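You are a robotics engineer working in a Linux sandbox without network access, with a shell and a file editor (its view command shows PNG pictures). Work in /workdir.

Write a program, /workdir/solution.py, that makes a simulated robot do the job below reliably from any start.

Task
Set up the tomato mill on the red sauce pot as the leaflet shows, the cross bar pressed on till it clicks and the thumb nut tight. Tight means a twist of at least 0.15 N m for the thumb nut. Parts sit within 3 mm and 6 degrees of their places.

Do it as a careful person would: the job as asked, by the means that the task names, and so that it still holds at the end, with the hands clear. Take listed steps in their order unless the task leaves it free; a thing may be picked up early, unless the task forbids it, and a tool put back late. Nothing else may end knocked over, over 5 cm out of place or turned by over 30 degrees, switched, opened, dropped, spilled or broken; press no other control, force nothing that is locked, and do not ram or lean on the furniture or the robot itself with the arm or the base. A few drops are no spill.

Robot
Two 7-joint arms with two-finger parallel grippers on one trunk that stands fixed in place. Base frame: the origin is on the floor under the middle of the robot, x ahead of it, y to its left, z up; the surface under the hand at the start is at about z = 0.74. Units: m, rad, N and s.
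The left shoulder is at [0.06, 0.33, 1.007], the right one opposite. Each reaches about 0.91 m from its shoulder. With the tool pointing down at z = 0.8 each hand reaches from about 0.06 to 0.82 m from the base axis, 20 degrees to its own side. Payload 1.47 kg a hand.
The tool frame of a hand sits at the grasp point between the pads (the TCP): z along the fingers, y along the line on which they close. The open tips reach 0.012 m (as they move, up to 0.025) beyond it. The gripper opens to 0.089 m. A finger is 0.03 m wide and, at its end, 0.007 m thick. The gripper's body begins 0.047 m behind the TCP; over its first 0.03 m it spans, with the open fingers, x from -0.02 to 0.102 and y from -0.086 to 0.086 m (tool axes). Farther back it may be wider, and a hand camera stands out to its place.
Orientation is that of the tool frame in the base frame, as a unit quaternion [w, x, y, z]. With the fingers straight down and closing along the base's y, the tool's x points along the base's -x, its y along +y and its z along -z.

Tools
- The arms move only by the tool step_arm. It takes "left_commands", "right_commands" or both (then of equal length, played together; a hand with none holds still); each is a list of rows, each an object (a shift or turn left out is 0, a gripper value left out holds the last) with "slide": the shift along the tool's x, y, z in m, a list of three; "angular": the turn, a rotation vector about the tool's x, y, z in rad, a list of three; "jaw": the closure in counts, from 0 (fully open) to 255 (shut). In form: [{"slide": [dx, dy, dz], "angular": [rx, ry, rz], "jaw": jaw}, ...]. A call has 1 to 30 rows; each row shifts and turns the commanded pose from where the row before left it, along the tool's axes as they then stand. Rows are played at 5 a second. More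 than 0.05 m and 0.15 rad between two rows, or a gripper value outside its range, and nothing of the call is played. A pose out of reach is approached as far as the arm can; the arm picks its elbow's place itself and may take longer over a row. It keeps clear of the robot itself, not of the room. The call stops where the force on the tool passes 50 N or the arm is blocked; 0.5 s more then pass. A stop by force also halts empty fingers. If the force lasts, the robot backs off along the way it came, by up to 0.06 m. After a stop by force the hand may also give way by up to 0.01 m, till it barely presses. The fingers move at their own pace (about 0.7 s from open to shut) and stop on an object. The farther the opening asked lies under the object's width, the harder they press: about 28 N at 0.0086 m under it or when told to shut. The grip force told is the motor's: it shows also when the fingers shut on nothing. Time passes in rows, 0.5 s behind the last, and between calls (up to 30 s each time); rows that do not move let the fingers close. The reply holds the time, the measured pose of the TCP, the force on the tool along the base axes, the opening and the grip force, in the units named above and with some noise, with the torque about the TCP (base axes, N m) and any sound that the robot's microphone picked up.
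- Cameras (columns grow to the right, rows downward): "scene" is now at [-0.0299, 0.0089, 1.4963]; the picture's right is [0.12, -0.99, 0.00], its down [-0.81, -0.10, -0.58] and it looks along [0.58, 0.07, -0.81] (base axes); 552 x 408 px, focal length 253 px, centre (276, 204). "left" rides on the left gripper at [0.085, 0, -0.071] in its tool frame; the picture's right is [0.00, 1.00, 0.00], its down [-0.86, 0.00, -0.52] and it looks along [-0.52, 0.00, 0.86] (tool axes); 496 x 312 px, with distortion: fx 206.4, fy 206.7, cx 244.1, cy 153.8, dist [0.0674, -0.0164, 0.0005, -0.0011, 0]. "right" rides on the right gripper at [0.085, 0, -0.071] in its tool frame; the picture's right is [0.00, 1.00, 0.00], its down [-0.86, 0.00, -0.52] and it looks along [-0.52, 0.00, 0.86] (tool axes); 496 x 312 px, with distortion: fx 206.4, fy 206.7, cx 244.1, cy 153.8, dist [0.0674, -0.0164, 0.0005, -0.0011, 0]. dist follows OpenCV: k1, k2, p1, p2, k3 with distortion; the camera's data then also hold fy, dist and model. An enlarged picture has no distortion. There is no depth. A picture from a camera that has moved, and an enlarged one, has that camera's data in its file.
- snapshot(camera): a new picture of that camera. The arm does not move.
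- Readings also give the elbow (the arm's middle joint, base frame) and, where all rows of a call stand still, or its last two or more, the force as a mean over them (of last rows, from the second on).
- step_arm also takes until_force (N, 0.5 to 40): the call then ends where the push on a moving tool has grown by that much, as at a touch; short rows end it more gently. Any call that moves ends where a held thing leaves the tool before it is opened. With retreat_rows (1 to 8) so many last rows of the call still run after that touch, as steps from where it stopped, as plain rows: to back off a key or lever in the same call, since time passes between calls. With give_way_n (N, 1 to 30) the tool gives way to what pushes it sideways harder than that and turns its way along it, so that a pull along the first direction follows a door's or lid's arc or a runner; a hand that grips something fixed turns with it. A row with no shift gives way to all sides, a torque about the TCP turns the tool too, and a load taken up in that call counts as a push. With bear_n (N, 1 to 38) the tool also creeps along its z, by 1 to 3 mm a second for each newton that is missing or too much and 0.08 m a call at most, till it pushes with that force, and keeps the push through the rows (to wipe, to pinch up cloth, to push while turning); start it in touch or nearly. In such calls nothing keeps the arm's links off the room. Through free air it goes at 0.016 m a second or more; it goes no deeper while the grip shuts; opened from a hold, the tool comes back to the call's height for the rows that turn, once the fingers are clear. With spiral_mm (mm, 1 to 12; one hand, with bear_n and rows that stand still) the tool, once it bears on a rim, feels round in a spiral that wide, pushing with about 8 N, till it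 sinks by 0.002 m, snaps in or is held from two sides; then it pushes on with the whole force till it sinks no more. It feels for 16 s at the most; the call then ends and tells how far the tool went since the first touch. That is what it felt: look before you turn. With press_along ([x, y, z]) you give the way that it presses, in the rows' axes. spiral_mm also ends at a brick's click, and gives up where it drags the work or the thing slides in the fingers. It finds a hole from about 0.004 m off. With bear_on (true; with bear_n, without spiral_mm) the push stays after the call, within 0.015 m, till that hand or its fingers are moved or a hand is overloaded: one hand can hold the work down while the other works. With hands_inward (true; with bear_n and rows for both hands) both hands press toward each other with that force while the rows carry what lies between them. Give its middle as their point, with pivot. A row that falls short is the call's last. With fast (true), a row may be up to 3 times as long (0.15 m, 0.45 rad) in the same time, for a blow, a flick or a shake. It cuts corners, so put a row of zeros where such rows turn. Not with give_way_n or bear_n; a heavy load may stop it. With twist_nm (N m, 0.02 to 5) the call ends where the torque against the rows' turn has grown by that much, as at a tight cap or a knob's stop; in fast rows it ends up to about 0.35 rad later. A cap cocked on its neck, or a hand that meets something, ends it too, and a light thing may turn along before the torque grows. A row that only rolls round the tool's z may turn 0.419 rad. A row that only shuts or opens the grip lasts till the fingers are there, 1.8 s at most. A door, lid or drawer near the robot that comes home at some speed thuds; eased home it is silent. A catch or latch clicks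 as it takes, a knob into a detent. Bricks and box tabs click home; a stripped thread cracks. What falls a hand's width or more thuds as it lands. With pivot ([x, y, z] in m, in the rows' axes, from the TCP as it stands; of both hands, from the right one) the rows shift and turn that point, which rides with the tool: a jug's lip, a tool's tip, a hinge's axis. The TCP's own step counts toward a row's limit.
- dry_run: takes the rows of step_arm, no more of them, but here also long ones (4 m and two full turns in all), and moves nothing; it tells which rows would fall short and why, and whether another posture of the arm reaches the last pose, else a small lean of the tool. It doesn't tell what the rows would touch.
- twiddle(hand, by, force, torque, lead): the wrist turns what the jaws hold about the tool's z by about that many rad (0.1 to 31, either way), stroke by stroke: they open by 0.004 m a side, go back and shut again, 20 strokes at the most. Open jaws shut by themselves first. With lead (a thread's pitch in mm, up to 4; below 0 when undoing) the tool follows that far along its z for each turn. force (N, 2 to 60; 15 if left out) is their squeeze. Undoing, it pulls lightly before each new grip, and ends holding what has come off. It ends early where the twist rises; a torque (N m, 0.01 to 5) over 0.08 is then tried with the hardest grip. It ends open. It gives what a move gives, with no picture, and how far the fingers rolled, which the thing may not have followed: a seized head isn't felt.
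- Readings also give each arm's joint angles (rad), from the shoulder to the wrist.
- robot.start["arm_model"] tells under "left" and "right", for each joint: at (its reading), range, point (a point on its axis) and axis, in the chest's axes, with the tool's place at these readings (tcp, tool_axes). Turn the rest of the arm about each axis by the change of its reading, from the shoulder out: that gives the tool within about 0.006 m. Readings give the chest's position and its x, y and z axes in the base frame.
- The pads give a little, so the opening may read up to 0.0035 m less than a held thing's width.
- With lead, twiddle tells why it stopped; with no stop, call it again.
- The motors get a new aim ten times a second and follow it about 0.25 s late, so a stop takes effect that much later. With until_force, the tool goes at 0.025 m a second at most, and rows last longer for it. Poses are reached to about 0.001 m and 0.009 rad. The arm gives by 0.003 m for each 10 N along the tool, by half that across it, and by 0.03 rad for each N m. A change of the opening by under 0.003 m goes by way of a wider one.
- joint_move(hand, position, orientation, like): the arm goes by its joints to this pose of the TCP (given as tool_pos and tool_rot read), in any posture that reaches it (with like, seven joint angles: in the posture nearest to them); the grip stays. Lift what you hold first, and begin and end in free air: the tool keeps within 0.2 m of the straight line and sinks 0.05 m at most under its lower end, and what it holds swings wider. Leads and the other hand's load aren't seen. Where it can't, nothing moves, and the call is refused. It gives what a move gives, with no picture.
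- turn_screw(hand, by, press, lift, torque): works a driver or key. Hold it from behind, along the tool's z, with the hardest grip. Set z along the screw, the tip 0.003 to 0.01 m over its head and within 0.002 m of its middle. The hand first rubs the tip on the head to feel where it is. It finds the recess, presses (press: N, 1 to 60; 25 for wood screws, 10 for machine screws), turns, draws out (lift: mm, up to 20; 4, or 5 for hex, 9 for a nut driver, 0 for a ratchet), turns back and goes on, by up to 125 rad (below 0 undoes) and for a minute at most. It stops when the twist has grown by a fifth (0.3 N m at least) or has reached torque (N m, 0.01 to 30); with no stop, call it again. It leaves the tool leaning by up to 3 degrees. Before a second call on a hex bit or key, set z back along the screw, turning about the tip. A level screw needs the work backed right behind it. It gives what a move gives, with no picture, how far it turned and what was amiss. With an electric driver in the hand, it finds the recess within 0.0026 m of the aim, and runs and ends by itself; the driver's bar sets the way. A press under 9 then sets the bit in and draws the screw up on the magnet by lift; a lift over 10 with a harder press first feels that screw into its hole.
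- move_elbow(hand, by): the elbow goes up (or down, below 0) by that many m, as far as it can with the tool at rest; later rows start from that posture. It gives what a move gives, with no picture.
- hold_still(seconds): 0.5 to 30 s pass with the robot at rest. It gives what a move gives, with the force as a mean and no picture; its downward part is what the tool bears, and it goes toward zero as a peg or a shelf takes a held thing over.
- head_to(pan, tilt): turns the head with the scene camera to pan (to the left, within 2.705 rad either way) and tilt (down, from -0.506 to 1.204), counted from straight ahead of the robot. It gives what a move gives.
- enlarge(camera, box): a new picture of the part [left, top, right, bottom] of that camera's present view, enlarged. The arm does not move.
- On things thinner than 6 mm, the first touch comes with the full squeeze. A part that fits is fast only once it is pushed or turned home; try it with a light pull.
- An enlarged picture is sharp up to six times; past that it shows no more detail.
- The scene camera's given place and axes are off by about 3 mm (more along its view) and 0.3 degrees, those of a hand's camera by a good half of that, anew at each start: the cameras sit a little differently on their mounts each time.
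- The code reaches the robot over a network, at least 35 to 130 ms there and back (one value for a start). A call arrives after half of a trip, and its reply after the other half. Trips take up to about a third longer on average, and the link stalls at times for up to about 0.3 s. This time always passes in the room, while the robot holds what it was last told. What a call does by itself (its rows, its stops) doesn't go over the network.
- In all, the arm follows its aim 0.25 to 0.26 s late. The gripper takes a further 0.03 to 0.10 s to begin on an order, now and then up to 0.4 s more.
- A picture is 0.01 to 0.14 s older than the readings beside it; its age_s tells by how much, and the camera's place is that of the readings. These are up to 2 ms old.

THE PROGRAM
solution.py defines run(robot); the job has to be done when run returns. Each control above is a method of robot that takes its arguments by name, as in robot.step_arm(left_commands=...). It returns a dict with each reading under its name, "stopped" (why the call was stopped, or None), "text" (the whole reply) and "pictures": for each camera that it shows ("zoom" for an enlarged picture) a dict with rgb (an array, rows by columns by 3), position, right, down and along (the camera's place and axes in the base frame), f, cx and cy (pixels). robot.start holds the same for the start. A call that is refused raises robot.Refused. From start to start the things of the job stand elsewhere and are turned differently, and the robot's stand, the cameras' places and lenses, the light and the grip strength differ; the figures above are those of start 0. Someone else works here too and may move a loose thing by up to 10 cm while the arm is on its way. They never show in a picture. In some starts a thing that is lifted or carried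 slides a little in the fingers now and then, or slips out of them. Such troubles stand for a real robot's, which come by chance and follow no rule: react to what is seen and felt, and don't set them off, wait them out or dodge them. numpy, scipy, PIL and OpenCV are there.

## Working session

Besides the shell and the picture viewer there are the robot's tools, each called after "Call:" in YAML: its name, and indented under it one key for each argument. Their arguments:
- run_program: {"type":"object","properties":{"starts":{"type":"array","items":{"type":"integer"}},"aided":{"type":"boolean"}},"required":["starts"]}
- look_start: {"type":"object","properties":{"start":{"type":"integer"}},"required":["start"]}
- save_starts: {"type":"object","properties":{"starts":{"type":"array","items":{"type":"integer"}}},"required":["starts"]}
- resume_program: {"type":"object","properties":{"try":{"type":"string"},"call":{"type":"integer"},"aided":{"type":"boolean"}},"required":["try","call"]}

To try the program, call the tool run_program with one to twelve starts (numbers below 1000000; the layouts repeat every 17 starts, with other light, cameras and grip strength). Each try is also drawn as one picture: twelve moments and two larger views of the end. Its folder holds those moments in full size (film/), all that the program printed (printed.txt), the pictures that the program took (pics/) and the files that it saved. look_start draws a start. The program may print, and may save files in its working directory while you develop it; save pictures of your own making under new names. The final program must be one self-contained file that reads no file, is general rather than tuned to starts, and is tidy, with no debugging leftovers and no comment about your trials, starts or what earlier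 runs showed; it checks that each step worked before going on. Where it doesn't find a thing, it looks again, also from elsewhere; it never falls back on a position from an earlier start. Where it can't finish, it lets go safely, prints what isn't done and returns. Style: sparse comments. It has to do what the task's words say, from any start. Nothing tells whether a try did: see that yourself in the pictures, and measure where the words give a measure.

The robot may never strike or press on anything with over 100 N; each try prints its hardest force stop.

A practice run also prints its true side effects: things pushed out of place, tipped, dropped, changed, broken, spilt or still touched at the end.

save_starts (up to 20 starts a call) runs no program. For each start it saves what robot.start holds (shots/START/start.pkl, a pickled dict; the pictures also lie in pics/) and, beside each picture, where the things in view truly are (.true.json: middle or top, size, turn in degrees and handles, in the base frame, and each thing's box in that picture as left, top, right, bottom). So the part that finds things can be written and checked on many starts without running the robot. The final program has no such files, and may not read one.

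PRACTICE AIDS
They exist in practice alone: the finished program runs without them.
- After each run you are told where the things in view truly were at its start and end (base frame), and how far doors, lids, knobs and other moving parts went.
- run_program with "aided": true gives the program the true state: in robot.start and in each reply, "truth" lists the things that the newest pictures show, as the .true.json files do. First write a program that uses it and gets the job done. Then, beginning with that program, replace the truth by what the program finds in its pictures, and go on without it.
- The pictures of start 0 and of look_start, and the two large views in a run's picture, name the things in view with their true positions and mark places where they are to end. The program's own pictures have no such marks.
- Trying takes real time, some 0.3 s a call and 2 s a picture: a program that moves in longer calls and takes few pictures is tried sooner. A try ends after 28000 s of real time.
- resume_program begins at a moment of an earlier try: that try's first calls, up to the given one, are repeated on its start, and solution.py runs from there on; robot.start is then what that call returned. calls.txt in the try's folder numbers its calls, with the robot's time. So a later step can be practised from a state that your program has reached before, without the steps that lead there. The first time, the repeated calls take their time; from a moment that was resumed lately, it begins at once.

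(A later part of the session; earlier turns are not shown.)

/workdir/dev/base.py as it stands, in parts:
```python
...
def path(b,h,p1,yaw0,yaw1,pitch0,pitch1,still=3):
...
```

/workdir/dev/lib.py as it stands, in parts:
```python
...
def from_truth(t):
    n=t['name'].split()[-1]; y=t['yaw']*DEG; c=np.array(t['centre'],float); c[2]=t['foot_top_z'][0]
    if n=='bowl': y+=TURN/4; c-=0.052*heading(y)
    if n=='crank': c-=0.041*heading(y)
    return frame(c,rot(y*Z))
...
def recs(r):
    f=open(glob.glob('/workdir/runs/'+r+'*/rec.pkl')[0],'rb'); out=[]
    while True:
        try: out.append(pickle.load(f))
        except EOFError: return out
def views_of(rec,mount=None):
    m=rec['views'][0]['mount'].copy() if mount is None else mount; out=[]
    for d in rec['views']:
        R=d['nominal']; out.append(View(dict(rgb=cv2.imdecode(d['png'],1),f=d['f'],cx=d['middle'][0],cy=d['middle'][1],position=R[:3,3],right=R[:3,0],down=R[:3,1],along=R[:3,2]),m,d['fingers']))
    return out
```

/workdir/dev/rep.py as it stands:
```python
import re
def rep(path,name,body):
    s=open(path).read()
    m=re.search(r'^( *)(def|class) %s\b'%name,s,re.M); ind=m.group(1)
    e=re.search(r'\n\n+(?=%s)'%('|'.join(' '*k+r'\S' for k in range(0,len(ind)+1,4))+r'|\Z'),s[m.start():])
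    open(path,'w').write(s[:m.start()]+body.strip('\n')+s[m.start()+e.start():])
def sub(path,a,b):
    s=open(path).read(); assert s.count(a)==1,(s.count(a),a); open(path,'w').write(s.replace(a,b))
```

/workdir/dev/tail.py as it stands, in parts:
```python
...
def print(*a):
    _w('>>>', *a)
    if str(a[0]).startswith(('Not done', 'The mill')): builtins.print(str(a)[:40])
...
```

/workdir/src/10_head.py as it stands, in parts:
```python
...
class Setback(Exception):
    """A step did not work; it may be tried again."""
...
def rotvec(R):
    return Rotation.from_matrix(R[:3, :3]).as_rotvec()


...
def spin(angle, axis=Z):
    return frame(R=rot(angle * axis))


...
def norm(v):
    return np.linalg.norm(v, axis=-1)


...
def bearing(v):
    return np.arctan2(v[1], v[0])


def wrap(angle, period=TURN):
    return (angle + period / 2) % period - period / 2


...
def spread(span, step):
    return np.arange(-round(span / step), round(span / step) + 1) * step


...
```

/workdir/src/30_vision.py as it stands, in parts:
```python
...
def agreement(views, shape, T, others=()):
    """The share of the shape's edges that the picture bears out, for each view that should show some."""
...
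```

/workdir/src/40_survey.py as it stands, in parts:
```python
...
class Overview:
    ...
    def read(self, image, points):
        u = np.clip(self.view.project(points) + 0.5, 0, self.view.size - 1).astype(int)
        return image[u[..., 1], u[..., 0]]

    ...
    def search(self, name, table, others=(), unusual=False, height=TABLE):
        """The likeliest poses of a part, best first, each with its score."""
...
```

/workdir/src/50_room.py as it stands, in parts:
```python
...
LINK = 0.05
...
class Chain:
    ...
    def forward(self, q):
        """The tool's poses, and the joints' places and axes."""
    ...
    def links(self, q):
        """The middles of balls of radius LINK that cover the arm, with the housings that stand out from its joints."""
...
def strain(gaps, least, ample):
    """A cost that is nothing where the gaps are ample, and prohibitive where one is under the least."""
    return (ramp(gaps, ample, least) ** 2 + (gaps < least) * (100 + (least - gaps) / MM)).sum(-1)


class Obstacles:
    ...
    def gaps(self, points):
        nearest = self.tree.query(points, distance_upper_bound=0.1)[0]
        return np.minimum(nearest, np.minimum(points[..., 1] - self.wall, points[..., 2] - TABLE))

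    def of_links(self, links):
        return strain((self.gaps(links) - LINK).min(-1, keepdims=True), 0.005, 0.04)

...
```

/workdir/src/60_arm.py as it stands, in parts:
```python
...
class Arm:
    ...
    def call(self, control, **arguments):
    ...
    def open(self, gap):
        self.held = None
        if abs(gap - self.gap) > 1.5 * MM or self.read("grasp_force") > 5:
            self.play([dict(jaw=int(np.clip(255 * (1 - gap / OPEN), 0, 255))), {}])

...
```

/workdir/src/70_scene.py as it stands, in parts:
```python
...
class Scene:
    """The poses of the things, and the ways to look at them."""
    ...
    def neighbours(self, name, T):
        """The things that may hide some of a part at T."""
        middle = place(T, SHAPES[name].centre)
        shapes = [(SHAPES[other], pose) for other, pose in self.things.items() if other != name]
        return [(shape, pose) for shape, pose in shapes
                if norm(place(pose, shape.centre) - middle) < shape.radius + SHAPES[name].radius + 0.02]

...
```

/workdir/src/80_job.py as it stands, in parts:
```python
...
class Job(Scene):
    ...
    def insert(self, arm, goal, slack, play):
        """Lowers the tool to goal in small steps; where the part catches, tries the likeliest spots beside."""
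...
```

View /tmp/b.png

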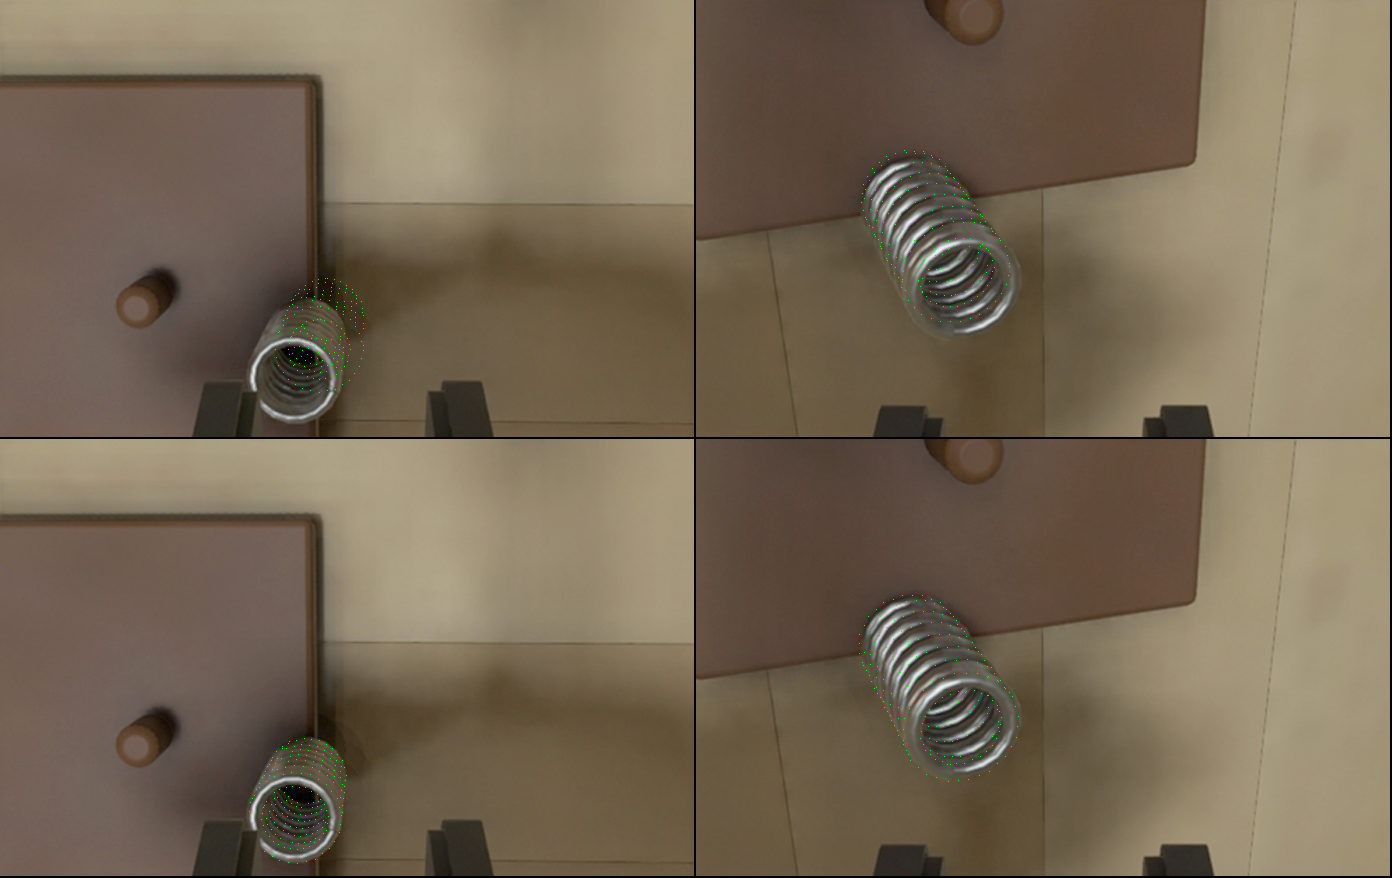

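```bash
cd /workdir; python3 - <<'E'
import re,glob,numpy as np,collections
D=collections.defaultdict(list)
for f in sorted(glob.glob('runs/02[5-7]*/log.txt')):
    for l in open(f):
        m=re.search(r'MATCH#(\d+) (\w+) (ok|FAIL) \[(.*?)\].*\((.*?),(.*?),(.*?)\) y.*ERR\((.*?),(.*?),(.*?)\) dy(\S+)',l)
        if m:
            sh=np.array(m.group(4).split(),float); e=np.array(m.group(8,9,10),float); dy=float(m.group(11)); good=np.hypot(*e[:2])<3.2 and abs(e[2])<6 and abs(dy)<5
            D[m.group(2),float(m.group(7))>790].append((good,sh.min(),sh.mean(),sh.min()/sh.max()))
            if not good: print(f[5:16],m.group(1,2,3),sh,e,dy)
for k,v in sorted(D.items()):
    v=np.array(v); g=v[v[:,0]>0]; print(k,len(g),'min',np.sort(g[:,1])[:3],'mean',np.sort(g[:,2])[:3].round(2),'ratio',np.sort(g[:,3])[:3].round(2))
E
cat /tmp/e3.out
```

```text
025_start50 ('9', 'pot', 'ok') [0.27 0.39] [ 3.1  2.7 -0.1] -1.7
025_start50 ('10', 'pot', 'FAIL') [0.08 0.17] [-19.1   5.5  -0. ] 3.9
025_start50 ('12', 'pot', 'FAIL') [0.05 0.34] [ 8.9 24.7 -0. ] 84.0
025_start50 ('14', 'pot', 'FAIL') [0.03 0.31] [23.1 17.6 -0. ] 59.8
025_start50 ('15', 'pot', 'FAIL') [0.09 0.1 ] [-32.3 -36.3  -0. ] 73.8
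025_start50 ('17', 'pot', 'FAIL') [0.08 0.22] [ 23.3 -17.   -0. ] 53.0
025_start50 ('19', 'pot', 'FAIL') [0.04 0.35] [22.9 18.4 -0. ] 52.5
025_start50 ('20', 'pot', 'FAIL') [0.13 0.18] [351.9 413.2   0. ] -84.7
025_start50 ('22', 'pot', 'FAIL') [0.02 0.35] [22.8 17.6 -0. ] 58.3
025_start50 ('24', 'pot', 'FAIL') [0.06 0.34] [ 29.3 -16.4  -0. ] -43.7
025_start50 ('26', 'pot', 'FAIL') [0.13 0.15] [410.5 423.5   0. ] 88.0
025_start50 ('28', 'pot', 'ok') [0.31 0.53] [ 1.   1.3 -0. ] -70.5
025_start50 ('29', 'bowl', 'FAIL') [0.16 0.14] [  1.6   9.9 -64. ] -4.6
025_start50 ('31', 'bowl', 'FAIL') [0.06 0.17] [ 429.5 -144.2  -64. ] 101.8
025_start50 ('33', 'bowl', 'FAIL') [0.06 0.03] [-113.5  463.4  -64. ] 141.8
025_start50 ('35', 'bowl', 'FAIL') [0.03 0.06] [-299.9  -59.2  -64. ] -80.4
025_start50 ('38', 'pot', 'FAIL') [0.12 0.21] [23.  18.8 -0. ] 8.1
025_start50 ('41', 'pot', 'FAIL') [0.04 0.22] [442.5 277.   -0. ] 22.5
025_start50 ('42', 'pot', 'FAIL') [0.08 0.12] [449.4 287.9   0. ] 88.5
025_start50 ('43', 'pot', 'FAIL') [0.04 0.22] [ 0.2  2.  -0. ] 67.3
025_start50 ('45', 'pot', 'FAIL') [0.12 0.13] [-17.9   8.7  -0. ] 86.8
025_start50 ('50', 'pot', 'FAIL') [0.09 0.12] [449.9 302.6  -0. ] -85.6
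025_start50 ('51', 'pot', 'FAIL') [0.03 0.22] [443.4 273.7  -0. ] 11.8
025_start50 ('52', 'pot', 'FAIL') [0.12 0.16] [-19.4   6.5  -0. ] 1.7
025_start50 ('54', 'pot', 'FAIL') [0.11 0.17] [ 23.6 -17.9  -0. ] 52.9
025_start50 ('56', 'pot', 'FAIL') [0.1  0.19] [352.6 408.6  -0. ] -88.8
025_start51 ('2', 'bowl', 'ok') [0.81 0.82] [-1.8  2.8  0.1] 0.1
025_start51 ('9', 'pot', 'FAIL') [0.08 0.04] [-8.1  5.6  6. ] -0.1
025_start51 ('10', 'pot', 'FAIL') [0.02 0.19] [-16.3 -21.4  -0. ] -5.4
025_start51 ('12', 'pot', 'FAIL') [0.01 0.25] [-19.6 -18.7  -0. ] 63.8
025_start51 ('15', 'pot', 'FAIL') [0.   0.47] [ 0.9  1.2 -0. ] 83.3
025_start51 ('16', 'pot', 'FAIL') [0.16 0.07] [-36.4 -19.7  -0. ] -64.3
025_start51 ('17', 'pot', 'FAIL') [0.09 0.06] [-63.8 -48.3  -0. ] 32.9
025_start51 ('20', 'pot', 'FAIL') [0.04 0.08] [-17.2  12.6  -0. ] -79.9
025_start51 ('22', 'pot', 'FAIL') [0.02 0.22] [-17.6 -20.1  -0. ] 81.2
025_start51 ('25', 'pot', 'FAIL') [0.03 0.11] [23.   1.9 -0. ] -65.1
025_start51 ('26', 'pot', 'FAIL') [0.07 0.05] [-74.3 -46.7  -0. ] 30.4
025_start51 ('27', 'pot', 'FAIL') [0.17 0.06] [-36.5 -19.5  -0. ] 48.3
025_start51 ('31', 'pot', 'FAIL') [0.02 0.22] [-18.  -19.8  -0. ] 52.2
025_start51 ('34', 'pot', 'ok') [0.21 0.41] [-0.   0.9 -0. ] 76.1
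025_start51 ('35', 'bowl', 'FAIL') [0.17 0.14] [  2.4  10.3 -64. ] -0.4
025_start51 ('39', 'bowl', 'FAIL') [0.06 0.02] [-431.5  526.6  -64. ] 119.3
025_start51 ('42', 'pot', 'FAIL') [0.09 0.16] [20.7 18.2 -0. ] 65.6
025_start51 ('45', 'pot', 'FAIL') [0.12 0.16] [-22.2 -20.3  -0. ] -76.9
025_start51 ('47', 'pot', 'FAIL') [0.11 0.09] [24.9  0.4 -0. ] -73.6
025_start51 ('48', 'pot', 'FAIL') [0.17 0.03] [  9.2 -40.2  -0. ] 8.4
025_start51 ('49', 'pot', 'FAIL') [0.13 0.09] [ -7.  -21.3  -0. ] -12.5
026_start36 ('3', 'pot', 'FAIL') [0.08 0.1 ] [ 66.4 -67.4  -0. ] 58.6
026_start50 ('39', 'bar', 'ok') [0.73 0.8 ] [ 1.7 -0.6 -6.8] 0.4
027_start35 ('3', 'pot', 'FAIL') [0.05 0.06] [38.9  4.   0. ] 61.3
027_start35 ('31', 'spring', 'ok') [0.16 0.63] [  2.6  -3.7 -12.2] 0.0
027_start37 ('7', 'pot', 'FAIL') [0.06 0.03] [-53.2  96.1  -0. ] 70.4
027_start37 ('10', 'bowl', 'FAIL') [0.02 0.08] [ 1.038e+02 -5.300e+00  1.000e-01] -144.4
027_start37 ('16', 'bowl', 'ok') [0.75 0.74] [-0.5 -0.6  0.1] 8.4
027_start37 ('22', 'bowl', 'ok') [0.68 0.68] [-0.9 -0.7 -0.1] 8.5
027_start42 ('44', 'crank', 'FAIL') [0.04 0.08] [-89.8 -35.6  13.2] 20.0
('bar', False) 12 min [0.63 0.68 0.7 ] mean [0.75 0.76 0.76] ratio [0.72 0.79 0.8 ]
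('bar', True) 5 min [0.62 0.63 0.64] mean [0.66 0.7  0.72] ratio [0.81 0.81 0.86]
('bowl', False) 20 min [0.46 0.53 0.62] mean [0.69 0.71 0.72] ratio [0.55 0.6  0.7 ]
('bowl', True) 75 min [0.48 0.48 0.48] mean [0.49 0.5  0.5 ] ratio [0.73 0.73 0.76]
('crank', False) 8 min [0.45 0.45 0.54] mean [0.58 0.62 0.64] ratio [0.57 0.63 0.7 ]
('crank', True) 10 min [0.37 0.56 0.6 ] mean [0.57 0.62 0.62] ratio [0.48 0.84 0.84]
('disc', False) 7 min [0.46 0.59 0.74] mean [0.48 0.63 0.82] ratio [0.83 0.87 0.88]
('disc', True) 6 min [0.36 0.55 0.64] mean [0.52 0.64 0.66] ratio [0.54 0.76 0.79]
('nut', False) 5 min [0.49 0.59 0.6 ] mean [0.62 0.64 0.64] ratio [0.6  0.88 0.91]
('nut', True) 52 min [0. 0. 0.] mean [0.38 0.39 0.4 ] ratio [0. 0. 0.]
('paddle', False) 6 min [0.53 0.65 0.71] mean [0.61 0.68 0.75] ratio [0.77 0.89 0.89]
('paddle', True) 23 min [0.34 0.49 0.49] mean [0.54 0.57 0.6 ] ratio [0.4  0.75 0.8 ]
('pot', False) 64 min [0.23 0.24 0.25] mean [0.28 0.28 0.29] ratio [0.49 0.57 0.66]
('spring', False) 9 min [0.52 0.55 0.55] mean [0.55 0.59 0.6 ] ratio [0.78 0.84 0.85]
('spring', True) 7 min [0.53 0.53 0.58] mean [0.57 0.6  0.62] ratio [0.78 0.87 0.87]
```

```bash
cd /workdir; grep -E "HAND|MATCH|GRASP" runs/027_start37/log.txt | grep bowl | cut -c1-190; cat /tmp/e3.out
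```

```text
43 MATCH#0 bowl ok [0.83 0.79 0.8  0.46] (629.4,331.5,740.1) y34.6 l0.1 ERR(-1.0,-1.5,0.1) dy-0.4 tilt0 cpu6 [ 1.8  0.4  2.7 -0.2  3.2  1.9]
85 MATCH#4 bowl ok [0.81 0.85] (629.1,331.8,740.1) y34.5 l0.1 ERR(-1.3,-1.3,0.1) dy-0.5 tilt0 cpu3 
98 GRASP#5 bowl ok [0.82 0.85 0.6 ] (629.0,331.7,740.2) y34.6 l0.1 ERR(-1.3,-1.4,0.2) dy-0.4 tilt0 gap 4.7
100 HAND#6 bowl ok [0.59, 0.5, 0.43, 0.52] d [ 0.2  0.2 -0.6] [-2.2 -0.   0.3] (629.8,334.7,766.4) y34.2 l2.2 ERR(-1.0,-1.4,3.5) dy0.2 tilt2 cpu4
165 MATCH#10 bowl FAIL [0.02 0.08] (584.5,275.8,740.0) y171.6 l0.0 ERR(103.8,-5.3,0.1) dy-144.4 tilt0 cpu2 
188 MATCH#12 bowl ok [0.84 0.78] (479.8,280.3,740.0) y-44.1 l0.1 ERR(-0.8,-0.8,0.1) dy-0.1 tilt0 cpu3 
201 GRASP#13 bowl ok [0.84 0.78 0.6 ] (479.7,280.3,740.0) y-44.1 l0.0 ERR(-0.9,-0.8,0.1) dy-0.1 tilt0 gap 4.5
203 HAND#14 bowl ok [0.47, 0.47, 0.44, 0.45] d [-1.1 -0.2  0.5] [ 2.9  0.8 -2.1] (479.2,276.8,766.4) y-42.0 l2.8 ERR(-1.5,0.1,3.7) dy1.0 tilt3 cpu4
241 MATCH#16 bowl ok [0.75 0.74] (578.4,152.9,739.9) y-116.6 l0.1 ERR(-0.5,-0.6,0.1) dy8.4 tilt0 cpu3 
254 GRASP#17 bowl ok [0.75 0.73 0.49] (578.5,152.9,739.8) y-116.6 l0.2 ERR(-0.3,-0.5,-0.2) dy8.4 tilt0 gap 5.1
256 HAND#18 bowl ok [0.49, 0.51, 0.51, 0.4] d [ 0.2 -0.1  1.6] [-2.6 -0.9  2.1] (578.2,150.8,763.7) y-118.1 l3.0 ERR(1.7,0.2,3.1) dy7.9 tilt3 cpu4
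264 HAND#20 bowl ok [0.41, 0.36, 0.4, 0.33] d [0.2 0.3 0.3] [ 0.1  0.3 -0.5] (631.6,-61.8,868.9) y-177.9 l0.1 ERR(0.8,-3.2,-0.0) dy7.1 tilt0 cpu4
272 HAND#21 bowl ok [0.41, 0.39, 0.43, 0.4] d [-0.   0.2  0.2] [ 0.2 -0.4 -0.5] (632.8,-62.0,820.6) y-177.7 l0.4 ERR(1.8,-1.6,0.3) dy8.3 tilt0 cpu4
298 MATCH#22 bowl ok [0.68 0.68] (629.6,-63.3,803.9) y-178.5 l0.4 ERR(-0.9,-0.7,-0.1) dy8.5 tilt0 cpu1 
316 MATCH#23 bowl ok [0.89 0.79 0.75 0.65] (630.4,-61.8,804.1) y173.3 l0.1 ERR(-0.3,0.5,0.3) dy0.3 tilt0 cpu13 [-0.6 -0.5 -0.3 -1.6  0.4  0.7]
412 MATCH#33 bowl ok [0.86 0.79] (630.1,-62.3,804.3) y173.3 l0.6 ERR(-0.2,0.3,0.2) dy0.3 tilt0 cpu1 
```

```bash
cd /workdir; export OMP_NUM_THREADS=1 OPENBLAS_NUM_THREADS=1; cat > /tmp/e5.py <<'E'
exec(open('/workdir/dev/lib.py').read())
S=SHAPES['bowl']; A=spread(0.2,0.02)
for run in ('027_start37','027_start35','027_start42','027_start40','026_start36','026_start50'):
  for i,r in enumerate(recs(run)):
    if r['kind']=='hand' and r['name']=='bowl':
        V=views_of(r); s=Scene.__new__(Scene); s.things=r['things']; o=s.neighbours('bowl',r['T'])
        v=np.array([agreement(V,S,r['T']@spin(a),o)[0] for a in A]); dy=wrap(bearing(r['T'][:,0])-bearing(from_truth(r['truth']['bowl'])[:,0]))
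        print(run[4:],i,'want %.1f got %.1f'%(-dy/DEG,A[v.argmax()]/DEG),' '.join('%d'%x for x in (v-v.min())*100+.5))
E
python3 /tmp/e5.py; cat /tmp/e3.out
```

```text
start37 6 want -0.2 got 0.0 0 0 0 2 2 4 5 7 5 9 17 8 8 9 6 5 5 6 6 5 5
start37 14 want -1.0 got 0.0 4 5 5 4 5 5 6 6 9 10 12 5 5 5 4 4 2 1 1 0 0
start37 18 want -7.9 got -9.2 0 2 4 4 4 2 1 1 0 2 4 1 2 2 4 4 3 3 3 2 3
start37 20 want -7.1 got -8.0 2 1 5 10 3 4 3 1 2 0 2 2 1 4 3 2 3 3 3 2 2
start37 21 want -8.3 got -9.2 1 2 6 6 3 3 2 1 0 2 4 2 4 2 3 4 3 4 2 4 4
start35 10 want -0.7 got 0.0 6 6 5 6 6 6 7 8 11 10 12 8 6 6 7 5 3 2 2 1 0
start35 12 want -0.7 got 0.0 6 5 5 5 5 7 7 6 9 10 14 7 5 5 4 3 2 2 0 0 0
start35 13 want -0.4 got 0.0 5 7 7 7 4 5 7 8 8 11 12 6 7 5 6 3 2 3 2 2 0
start42 4 want -1.8 got 0.0 7 7 8 8 10 10 10 12 12 11 14 8 7 6 4 3 2 1 0 2 2
start42 6 want -0.8 got 0.0 6 5 7 6 5 6 7 8 7 9 14 7 7 5 4 2 1 1 1 1 0
start42 7 want -0.8 got 0.0 4 6 7 6 6 5 7 7 7 12 13 7 6 4 4 2 0 1 0 1 1
start40 4 want 0.0 got 0.0 1 0 2 1 1 2 1 2 2 2 12 2 3 2 1 2 3 3 1 2 2
start40 6 want 0.1 got 0.0 2 3 2 1 0 1 1 2 1 2 10 7 6 4 2 1 2 5 4 4 3
start40 7 want 0.7 got 0.0 2 2 1 0 0 1 1 0 0 2 10 6 5 3 2 1 3 4 3 4 2
start36 10 want -0.4 got -1.1 0 1 1 1 2 2 4 4 6 9 8 6 7 7 6 5 6 5 3 5 4
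start36 12 want -1.2 got 0.0 0 2 1 1 1 2 2 5 6 6 8 6 6 6 4 5 4 3 4 2 3
start36 13 want -1.7 got 0.0 1 3 0 1 2 2 3 4 6 6 7 4 5 5 5 5 4 3 3 3 3
start36 17 want -0.2 got 0.0 0 2 2 1 2 2 4 4 5 5 11 5 6 6 5 4 5 3 3 5 3
start36 19 want 0.5 got 0.0 0 0 1 1 2 3 2 3 3 4 10 5 5 8 5 5 4 3 3 4 4
start36 20 want 0.6 got 0.0 0 2 1 1 2 3 3 3 4 5 11 6 4 5 5 4 5 3 4 3 3
start36 24 want -0.0 got 0.0 0 0 1 0 1 2 2 4 4 5 10 5 5 5 4 3 4 3 2 4 4
start36 26 want 0.5 got 0.0 0 1 1 1 3 2 2 5 3 5 11 6 7 6 5 5 5 4 3 4 3
start36 27 want 0.7 got 0.0 0 1 2 0 2 2 2 3 4 5 10 6 4 6 5 4 4 2 4 3 4
start36 31 want 0.6 got 0.0 0 0 0 1 1 3 4 5 5 6 11 8 7 6 7 5 5 3 4 4 4
start36 33 want 0.6 got 0.0 0 1 0 1 2 2 4 5 5 6 10 7 6 7 6 4 3 4 4 4 3
start36 34 want 0.2 got 0.0 0 0 1 1 1 3 2 3 3 4 10 5 6 5 4 5 3 3 4 2 3
start50 4 want 0.1 got 0.0 1 1 2 1 0 2 1 2 2 2 10 3 3 2 2 3 3 5 3 2 3
start50 9 want 1.1 got 0.0 1 0 1 2 4 5 7 7 9 10 11 8 10 10 8 8 8 8 7 6 6
start50 11 want 0.1 got 0.0 0 1 1 0 2 3 3 6 6 9 17 7 8 9 7 8 6 6 7 5 7
start50 12 want -0.2 got 0.0 0 1 1 2 2 2 3 4 5 8 14 8 7 8 7 6 5 4 6 5 4
[('027_start35', False), ('027_start35', True), ('027_start42', False), ('027_start42', True), ('027_start40', False), ('027_start40', True), ('026_start36', False), ('026_start50', False), ('026_start50', True), ('026_start51', False), ('026_start51', True), ('027_start37', False)]
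0.5159 {'r0': 70.0, 'r1': 81.5, 'z1': 2.5, 'r2': 89.0, 'z2': 23.0, 'r3': 89.9, 'rr': 87.6, 'zr': 98.5, 'tr': 2.0, 'hx': 118.3, 'hw0': 27.4, 'hw1': 24.5, 'hc': 15.5, 'hz0': 79.5, 'hz1': 81.0, 'ht': 4.5}
```

```bash
cd /workdir; grep -n -B7 -A4 NEARWALL runs/027_start42/log.txt | cut -c1-170 | head -40; grep -c NEARWALL runs/02[5-7]*/log.txt; grep -h POSTURE runs/02[67]*/log.txt | wc -l; cat /tmp/e3.out
```

```text
269-    #267 joint_move r t381.6 p[349.7, -394.9, 949.7] F[-0.7, -0.4, 0.1] M[0.03, -0.01, 0.02] gap 36.7 q3 0.04 
270-    #268 joint_move r t382.6 p[349.8, -402.1, 879.6] F[-0.7, 0.3, -0.8] M[-0.02, 0.03, 0.0] gap 36.7 q3 0.04 
271-383 MATCH#42 crank ok [0.54 0.75] (413.0,-446.4,740.0) y155.8 l0.0 ERR(-0.4,0.2,-0.0) dy-0.2 tilt0 cpu1 
272-383 PLAN crank  NONE cpu0
273-383 PLAN crank makeshift tilt 0 pitch 0 yaw 87 gap 40 q [-1.28 -0.81  1.    2.74  0.77  1.07 -2.42] cpu1
274-    #270 step_arm r t385.2 p[350.0, -402.0, 879.8] F[1.1, 0.7, 0.4] M[0.01, -0.01, -0.01] gap 39.5 q3 0.04 
275-    #271 joint_move r t392.9 p[350.2, -175.4, 1059.7] F[1.4, 0.4, 0.3] M[-0.01, 0.0, -0.03] gap 39.5 q3 0.01 
276:385 NEARWALL -4.6
277-    #272 joint_move r t395.8 p[339.9, -413.6, 865.6] F[-0.5, -0.4, 0.0] M[0.0, -0.04, 0.02] gap 39.5 q3 0.94 
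278-396 GRASP#43 crank the crank has been moved [0.51 0.75 0.06] (413.1,-446.2,740.0) y156.1 l0.0 ERR(-36.7,-8.2,-0.0) dy2.1 tilt0 gap 39.5
279-396 >>> setback: the crank has been moved
280-396 -- back_off call 273
runs/025_start36/log.txt:0
runs/025_start50/log.txt:0
runs/025_start51/log.txt:0
runs/026_start36/log.txt:0
runs/026_start50/log.txt:0
runs/026_start51/log.txt:0
runs/027_start35/log.txt:0
runs/027_start37/log.txt:0
runs/027_start40/log.txt:0
runs/027_start42/log.txt:1
14
[('027_start35', False), ('027_start35', True), ('027_start42', False), ('027_start42', True), ('027_start40', False), ('027_start40', True), ('026_start36', False), ('026_start50', False), ('026_start50', True), ('026_start51', False), ('026_start51', True), ('027_start37', False)]
0.5159 {'r0': 70.0, 'r1': 81.5, 'z1': 2.5, 'r2': 89.0, 'z2': 23.0, 'r3': 89.9, 'rr': 87.6, 'zr': 98.5, 'tr': 2.0, 'hx': 118.3, 'hw0': 27.4, 'hw1': 24.5, 'hc': 15.5, 'hz0': 79.5, 'hz1': 81.0, 'ht': 4.5}
0.5455 {'r0': 71.5, 'r1': 81.5, 'z1': 2.5, 'r2': 89.0, 'z2': 25.25, 'r3': 89.9, 'rr': 87.6, 'zr': 98.88, 'tr': 1.62, 'hx': 117.25, 'hw0': 28.0, 'hw1': 24.5, 'hc': 16.62, 'hz0': 79.5, 'hz1': 79.5, 'ht': 4.5}
```

```bash
cd /workdir; export OMP_NUM_THREADS=1 OPENBLAS_NUM_THREADS=1; ls /tmp/things*.pkl | wc -l; python3 - <<'E'
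import sys; sys.path.insert(0,'dev')
from rep import *
A='src/60_arm.py'
rep(A,'swing','''
    def swing(self, goal, q, splits=3):
        """Moves to goal by the joints, into the posture q. A wide or refused move is made in two halves."""
        now = self.read("joint angles")
        if not splits or abs(q - now).max() < (1.6 if self.held else 3):
            try:
                quaternion = np.roll(Rotation.from_matrix(goal[:3, :3]).as_quat(), 1)
                self.aim, before = goal, self.aim
                self.call("joint_move", hand=self.side, position=goal[:3, 3].tolist(), orientation=quaternion.tolist(),
                          like=q.tolist())
                if norm((self.pose - goal)[:3, 3]) < 0.008 and norm(rotvec(inv(self.pose) @ goal)) < 0.06:
                    return
                self.aim, splits = self.pose, 0
            except self.robot.Refused:
                self.aim = before
        if not splits:
            raise Setback(f"the {self.side} arm did not get where it was sent")
        middle = (now + q) / 2
        self.swing(self.chain.forward(middle[None])[0][0], middle, splits - 1)
        self.swing(goal, q, splits - 1)
''')
sub('src/50_room.py','''        return strain((self.gaps(links) - LINK).min(-1, keepdims=True), 0.005, 0.04)''',
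'''        gaps = np.minimum(self.gaps(links), links[..., 1] - self.wall - 0.012)
        return strain(gaps.min(-1, keepdims=True) - LINK, 0.005, 0.04)''')
E
time python3 dev/t_plan.py 0 1 2 3 4 5 6 7 8 9 10 11 12 13 14 15 16; cat /tmp/e3.out | tail -14
```

```text
17
L0 pot [0. 0.] | bow t25/25 c0.1 | dis t0/0 c0.5 | pad t15/15 c0.1 | spr t15/15 c0.6 (5s) | bar t0/0 c0.1 | cra t0/0 c0.1 | nut t0/0 c0.1 | post 120 q7 0.0
L1 pot [-60. -30.] | bow t25/25 c0.1 | dis t0/0 c0.5 | pad t30/30 c0.1 | spr t15/15 c0.6 (4s) | bar relay(t0->[ 0.58 -0.32]) t0/0 c0.1 | cra t0/0 c0.1 | nut t30/30 c0.1 | post 120 q7 0.0
L2 pot [-30. -10.] | bow t25/25 c0.1 | dis t15/15 c0.2 | pad t15/15 c0.1 | spr t15/15 c0.6 | bar relay(t15->[ 0.38 -0.11]) t0/0 c0.1 | cra t0/0 c0.1 | nut t0/0 c0.1 | post 120 q7 -0.0
L3 pot [-20. -10.] | bow t25/25 c0.0 | dis t0/0 c0.5 | pad t15/15 c0.1 | spr t15/15 c0.6 (4s) | bar relay(t45->[ 0.47 -0.37]) t0/0 c0.2 | cra t15/15 c0.1 | nut t15/15 c0.1 | post 120 q7 0.0
L4 pot [0. 0.] | bow t25/25 c0.1 | dis t0/0 c0.4 | pad t27/30 c0.1 | spr t15/15 c0.6 (5s) | bar t0/0 c0.1 | cra t0/0 c0.1 | nut t15/15 c0.1 | post 120 q7 -0.0
L5 pot [-50. -10.] | bow t25/25 c0.1 | dis t0/0 c0.5 | pad t23/15 c0.1 | spr t30/30 c0.3 | bar relay(t45->[ 0.56 -0.32]) tnan/0 c0.1 | cra t0/0 c0.1 | nut t0/0 c0.1 | post 120 q7 -0.0
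L6 pot [0. 0.] | bow t25/25 c0.1 | dis t0/0 c0.4 | pad t0/0 c0.1 | spr t15/15 c0.6 | bar rake relay(t15->[ 0.47 -0.27]) t0/0 c0.1 | cra t0/0 c0.1 | nut t0/0 c0.1 | post 120 q7 -0.0
L7 pot [0. 0.] | bow t25/25 c0.1 | dis t0/0 c0.4 | pad t8/0 c0.1 | spr t30/30 c0.3 | bar t0/0 c0.1 | cra relay(t15->[ 0.59 -0.38]) tnan/0 c0.1 | nut t30/30 c0.0 | post 120 q7 0.0
L8 pot [0. 0.] | bow t25/25 c0.1 | dis t0/0 c0.5 | pad t0/0 c0.1 | spr t45/45 c1.0 | bar t0/0 c0.1 | cra relay(t15->[ 0.41 -0.32]) t15/15 c0.1 | nut t0/0 c0.1 | post 120 q7 -0.0
L9 pot [0. 0.] | bow relay(t25->[0.57 0.16]) t25/25 c0.1 | dis t0/0 c0.5 | pad t15/15 c0.1 | spr t15/15 c0.6 (5s) | bar relay(t15->[ 0.45 -0.44]) t0/0 c0.1 | cra t0/0 c0.1 | nut t30/30 c0.1 | post 120 q7 -0.0
L10 pot [0. 0.] | bow t25/25 c0.2 | dis t0/0 c0.4 | pad t1/15 c0.1 | spr t30/30 c0.3 | bar t0/0 c0.1 | cra t0/0 c0.1 | nut t0/0 c0.1 | post 120 q7 0.0
L11 pot [0. 0.] | bow t25/25 c0.1 | dis t0/0 c0.4 | pad t15/15 c0.1 | spr t60/30 c0.1 | bar relay(t30->[ 0.41 -0.22]) t0/0 c0.1 | cra t0/0 c0.1 | nut t0/0 c0.1 | post 120 q7 0.0
L12 pot [-140.  -40.] | bow t25/25 c0.1 | dis t0/0 c0.5 | pad t28/45 c0.1 | spr t45/45 c0.6 | bar t0/0 c0.1 | cra t0/0 c0.1 | nut t15/15 c0.1 | post 120 q7 -0.0
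L13 pot [0. 0.] | bow t25/25 c0.2 | dis t0/0 c0.4 | pad t30/30 c0.1 | spr t15/15 c0.6 (5s) | bar t0/0 c0.1 | cra t0/0 c0.1 | nut t0/0 c0.1 | post 120 q7 -0.0
L14 pot [0. 0.] | bow t25/25 c0.1 | dis t0/0 c0.5 | pad t1/0 c0.1 | spr t15/15 c0.6 (5s) | bar relay(t30->[ 0.41 -0.2 ]) t0/0 c0.1 | cra t0/0 c0.1 | nut t15/15 c0.0 | post 120 q7 0.0
L15 pot [0. 0.] | bow t25/25 c0.1 | dis t0/0 c0.5 | pad t8/15 c0.1 | spr t15/15 c0.6 (5s) | bar t0/0 c0.1 | cra relay(t0->[ 0.41 -0.15]) t0/0 c0.1 | nut t30/30 c0.1 | post 120 q7 -0.0
L16 pot [0. 0.] | bow t25/25 c0.1 | dis t0/0 c0.5 | pad t2/0 c0.1 | spr t15/15 c0.6 | bar t0/0 c0.1 | cra t0/0 c0.1 | nut t30/30 c0.1 | post 120 q7 -0.0
0.5455 {'r0': 71.5, 'r1': 81.5, 'z1': 2.5, 'r2': 89.0, 'z2': 25.25, 'r3': 89.9, 'rr': 87.6, 'zr': 98.88, 'tr': 1.62, 'hx': 117.25, 'hw0': 28.0, 'hw1': 24.5, 'hc': 16.62, 'hz0': 79.5, 'hz1': 79.5, 'ht': 4.5}
0.591 {'r0': 68.5, 'r1': 81.5, 'z1': 2.5, 'r2': 89.0, 'z2': 25.25, 'r3': 89.9, 'rr': 87.6, 'zr': 99.25, 'tr': 1.62, 'hx': 116.2, 'hw0': 28.0, 'hw1': 25.7, 'hc': 18.87, 'hz0': 80.25, 'hz1': 79.5, 'ht': 4.31}
027_start35 False [0.3 1.  0.4] 0.1 [0.7793 0.7375]
027_start35 True [-0.   0.6 -0. ] 0.4 [0.4937 0.4947 0.5486]
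027_start42 False [-0.9 -0.2  0.2] -0.6 [0.7767 0.6774]
027_start42 True [-0.1 -0.  -0. ] -0.3 [0.5586 0.6084 0.5415]
027_start40 False [1.  0.8 0.3] -0.6 [0.7932 0.6861]
027_start40 True [ 0.2  0.2 -0.1] 0.6 [0.6002 0.5747 0.5568]
026_start36 False [-0.2  0.3 -0.3] -0.1 [0.7621 0.7698]
026_start50 False [ 0.7  1.2 -0.2] -0.3 [0.76   0.6574]
026_start50 True [-0.2  0.6 -0. ] 0.6 [0.424  0.4118 0.4823]
026_start51 False [0.2 1.6 0.1] -0.6 [0.7406 0.6676]
026_start51 True [-0.3  0.9  0. ] 0.1 [0.6409 0.4784 0.3367]
027_start37 False [-1.1 -1.5  0.4] -0.6 [0.765  0.6221]/workdir/dev/t_plan.py:16: RuntimeWarning: invalid value encountered in arccos
  out+=' t%.0f/%.0f c%.1f'%(np.arccos(-P[2,2])/DEG,np.arccos(np.clip(-Q[2,2],-1,1))/DEG,st[0]); j.things[n]=st[1]; j.fitted.append(n)

real	2m23.771s
user	2m18.767s
sys	0m4.796s
```

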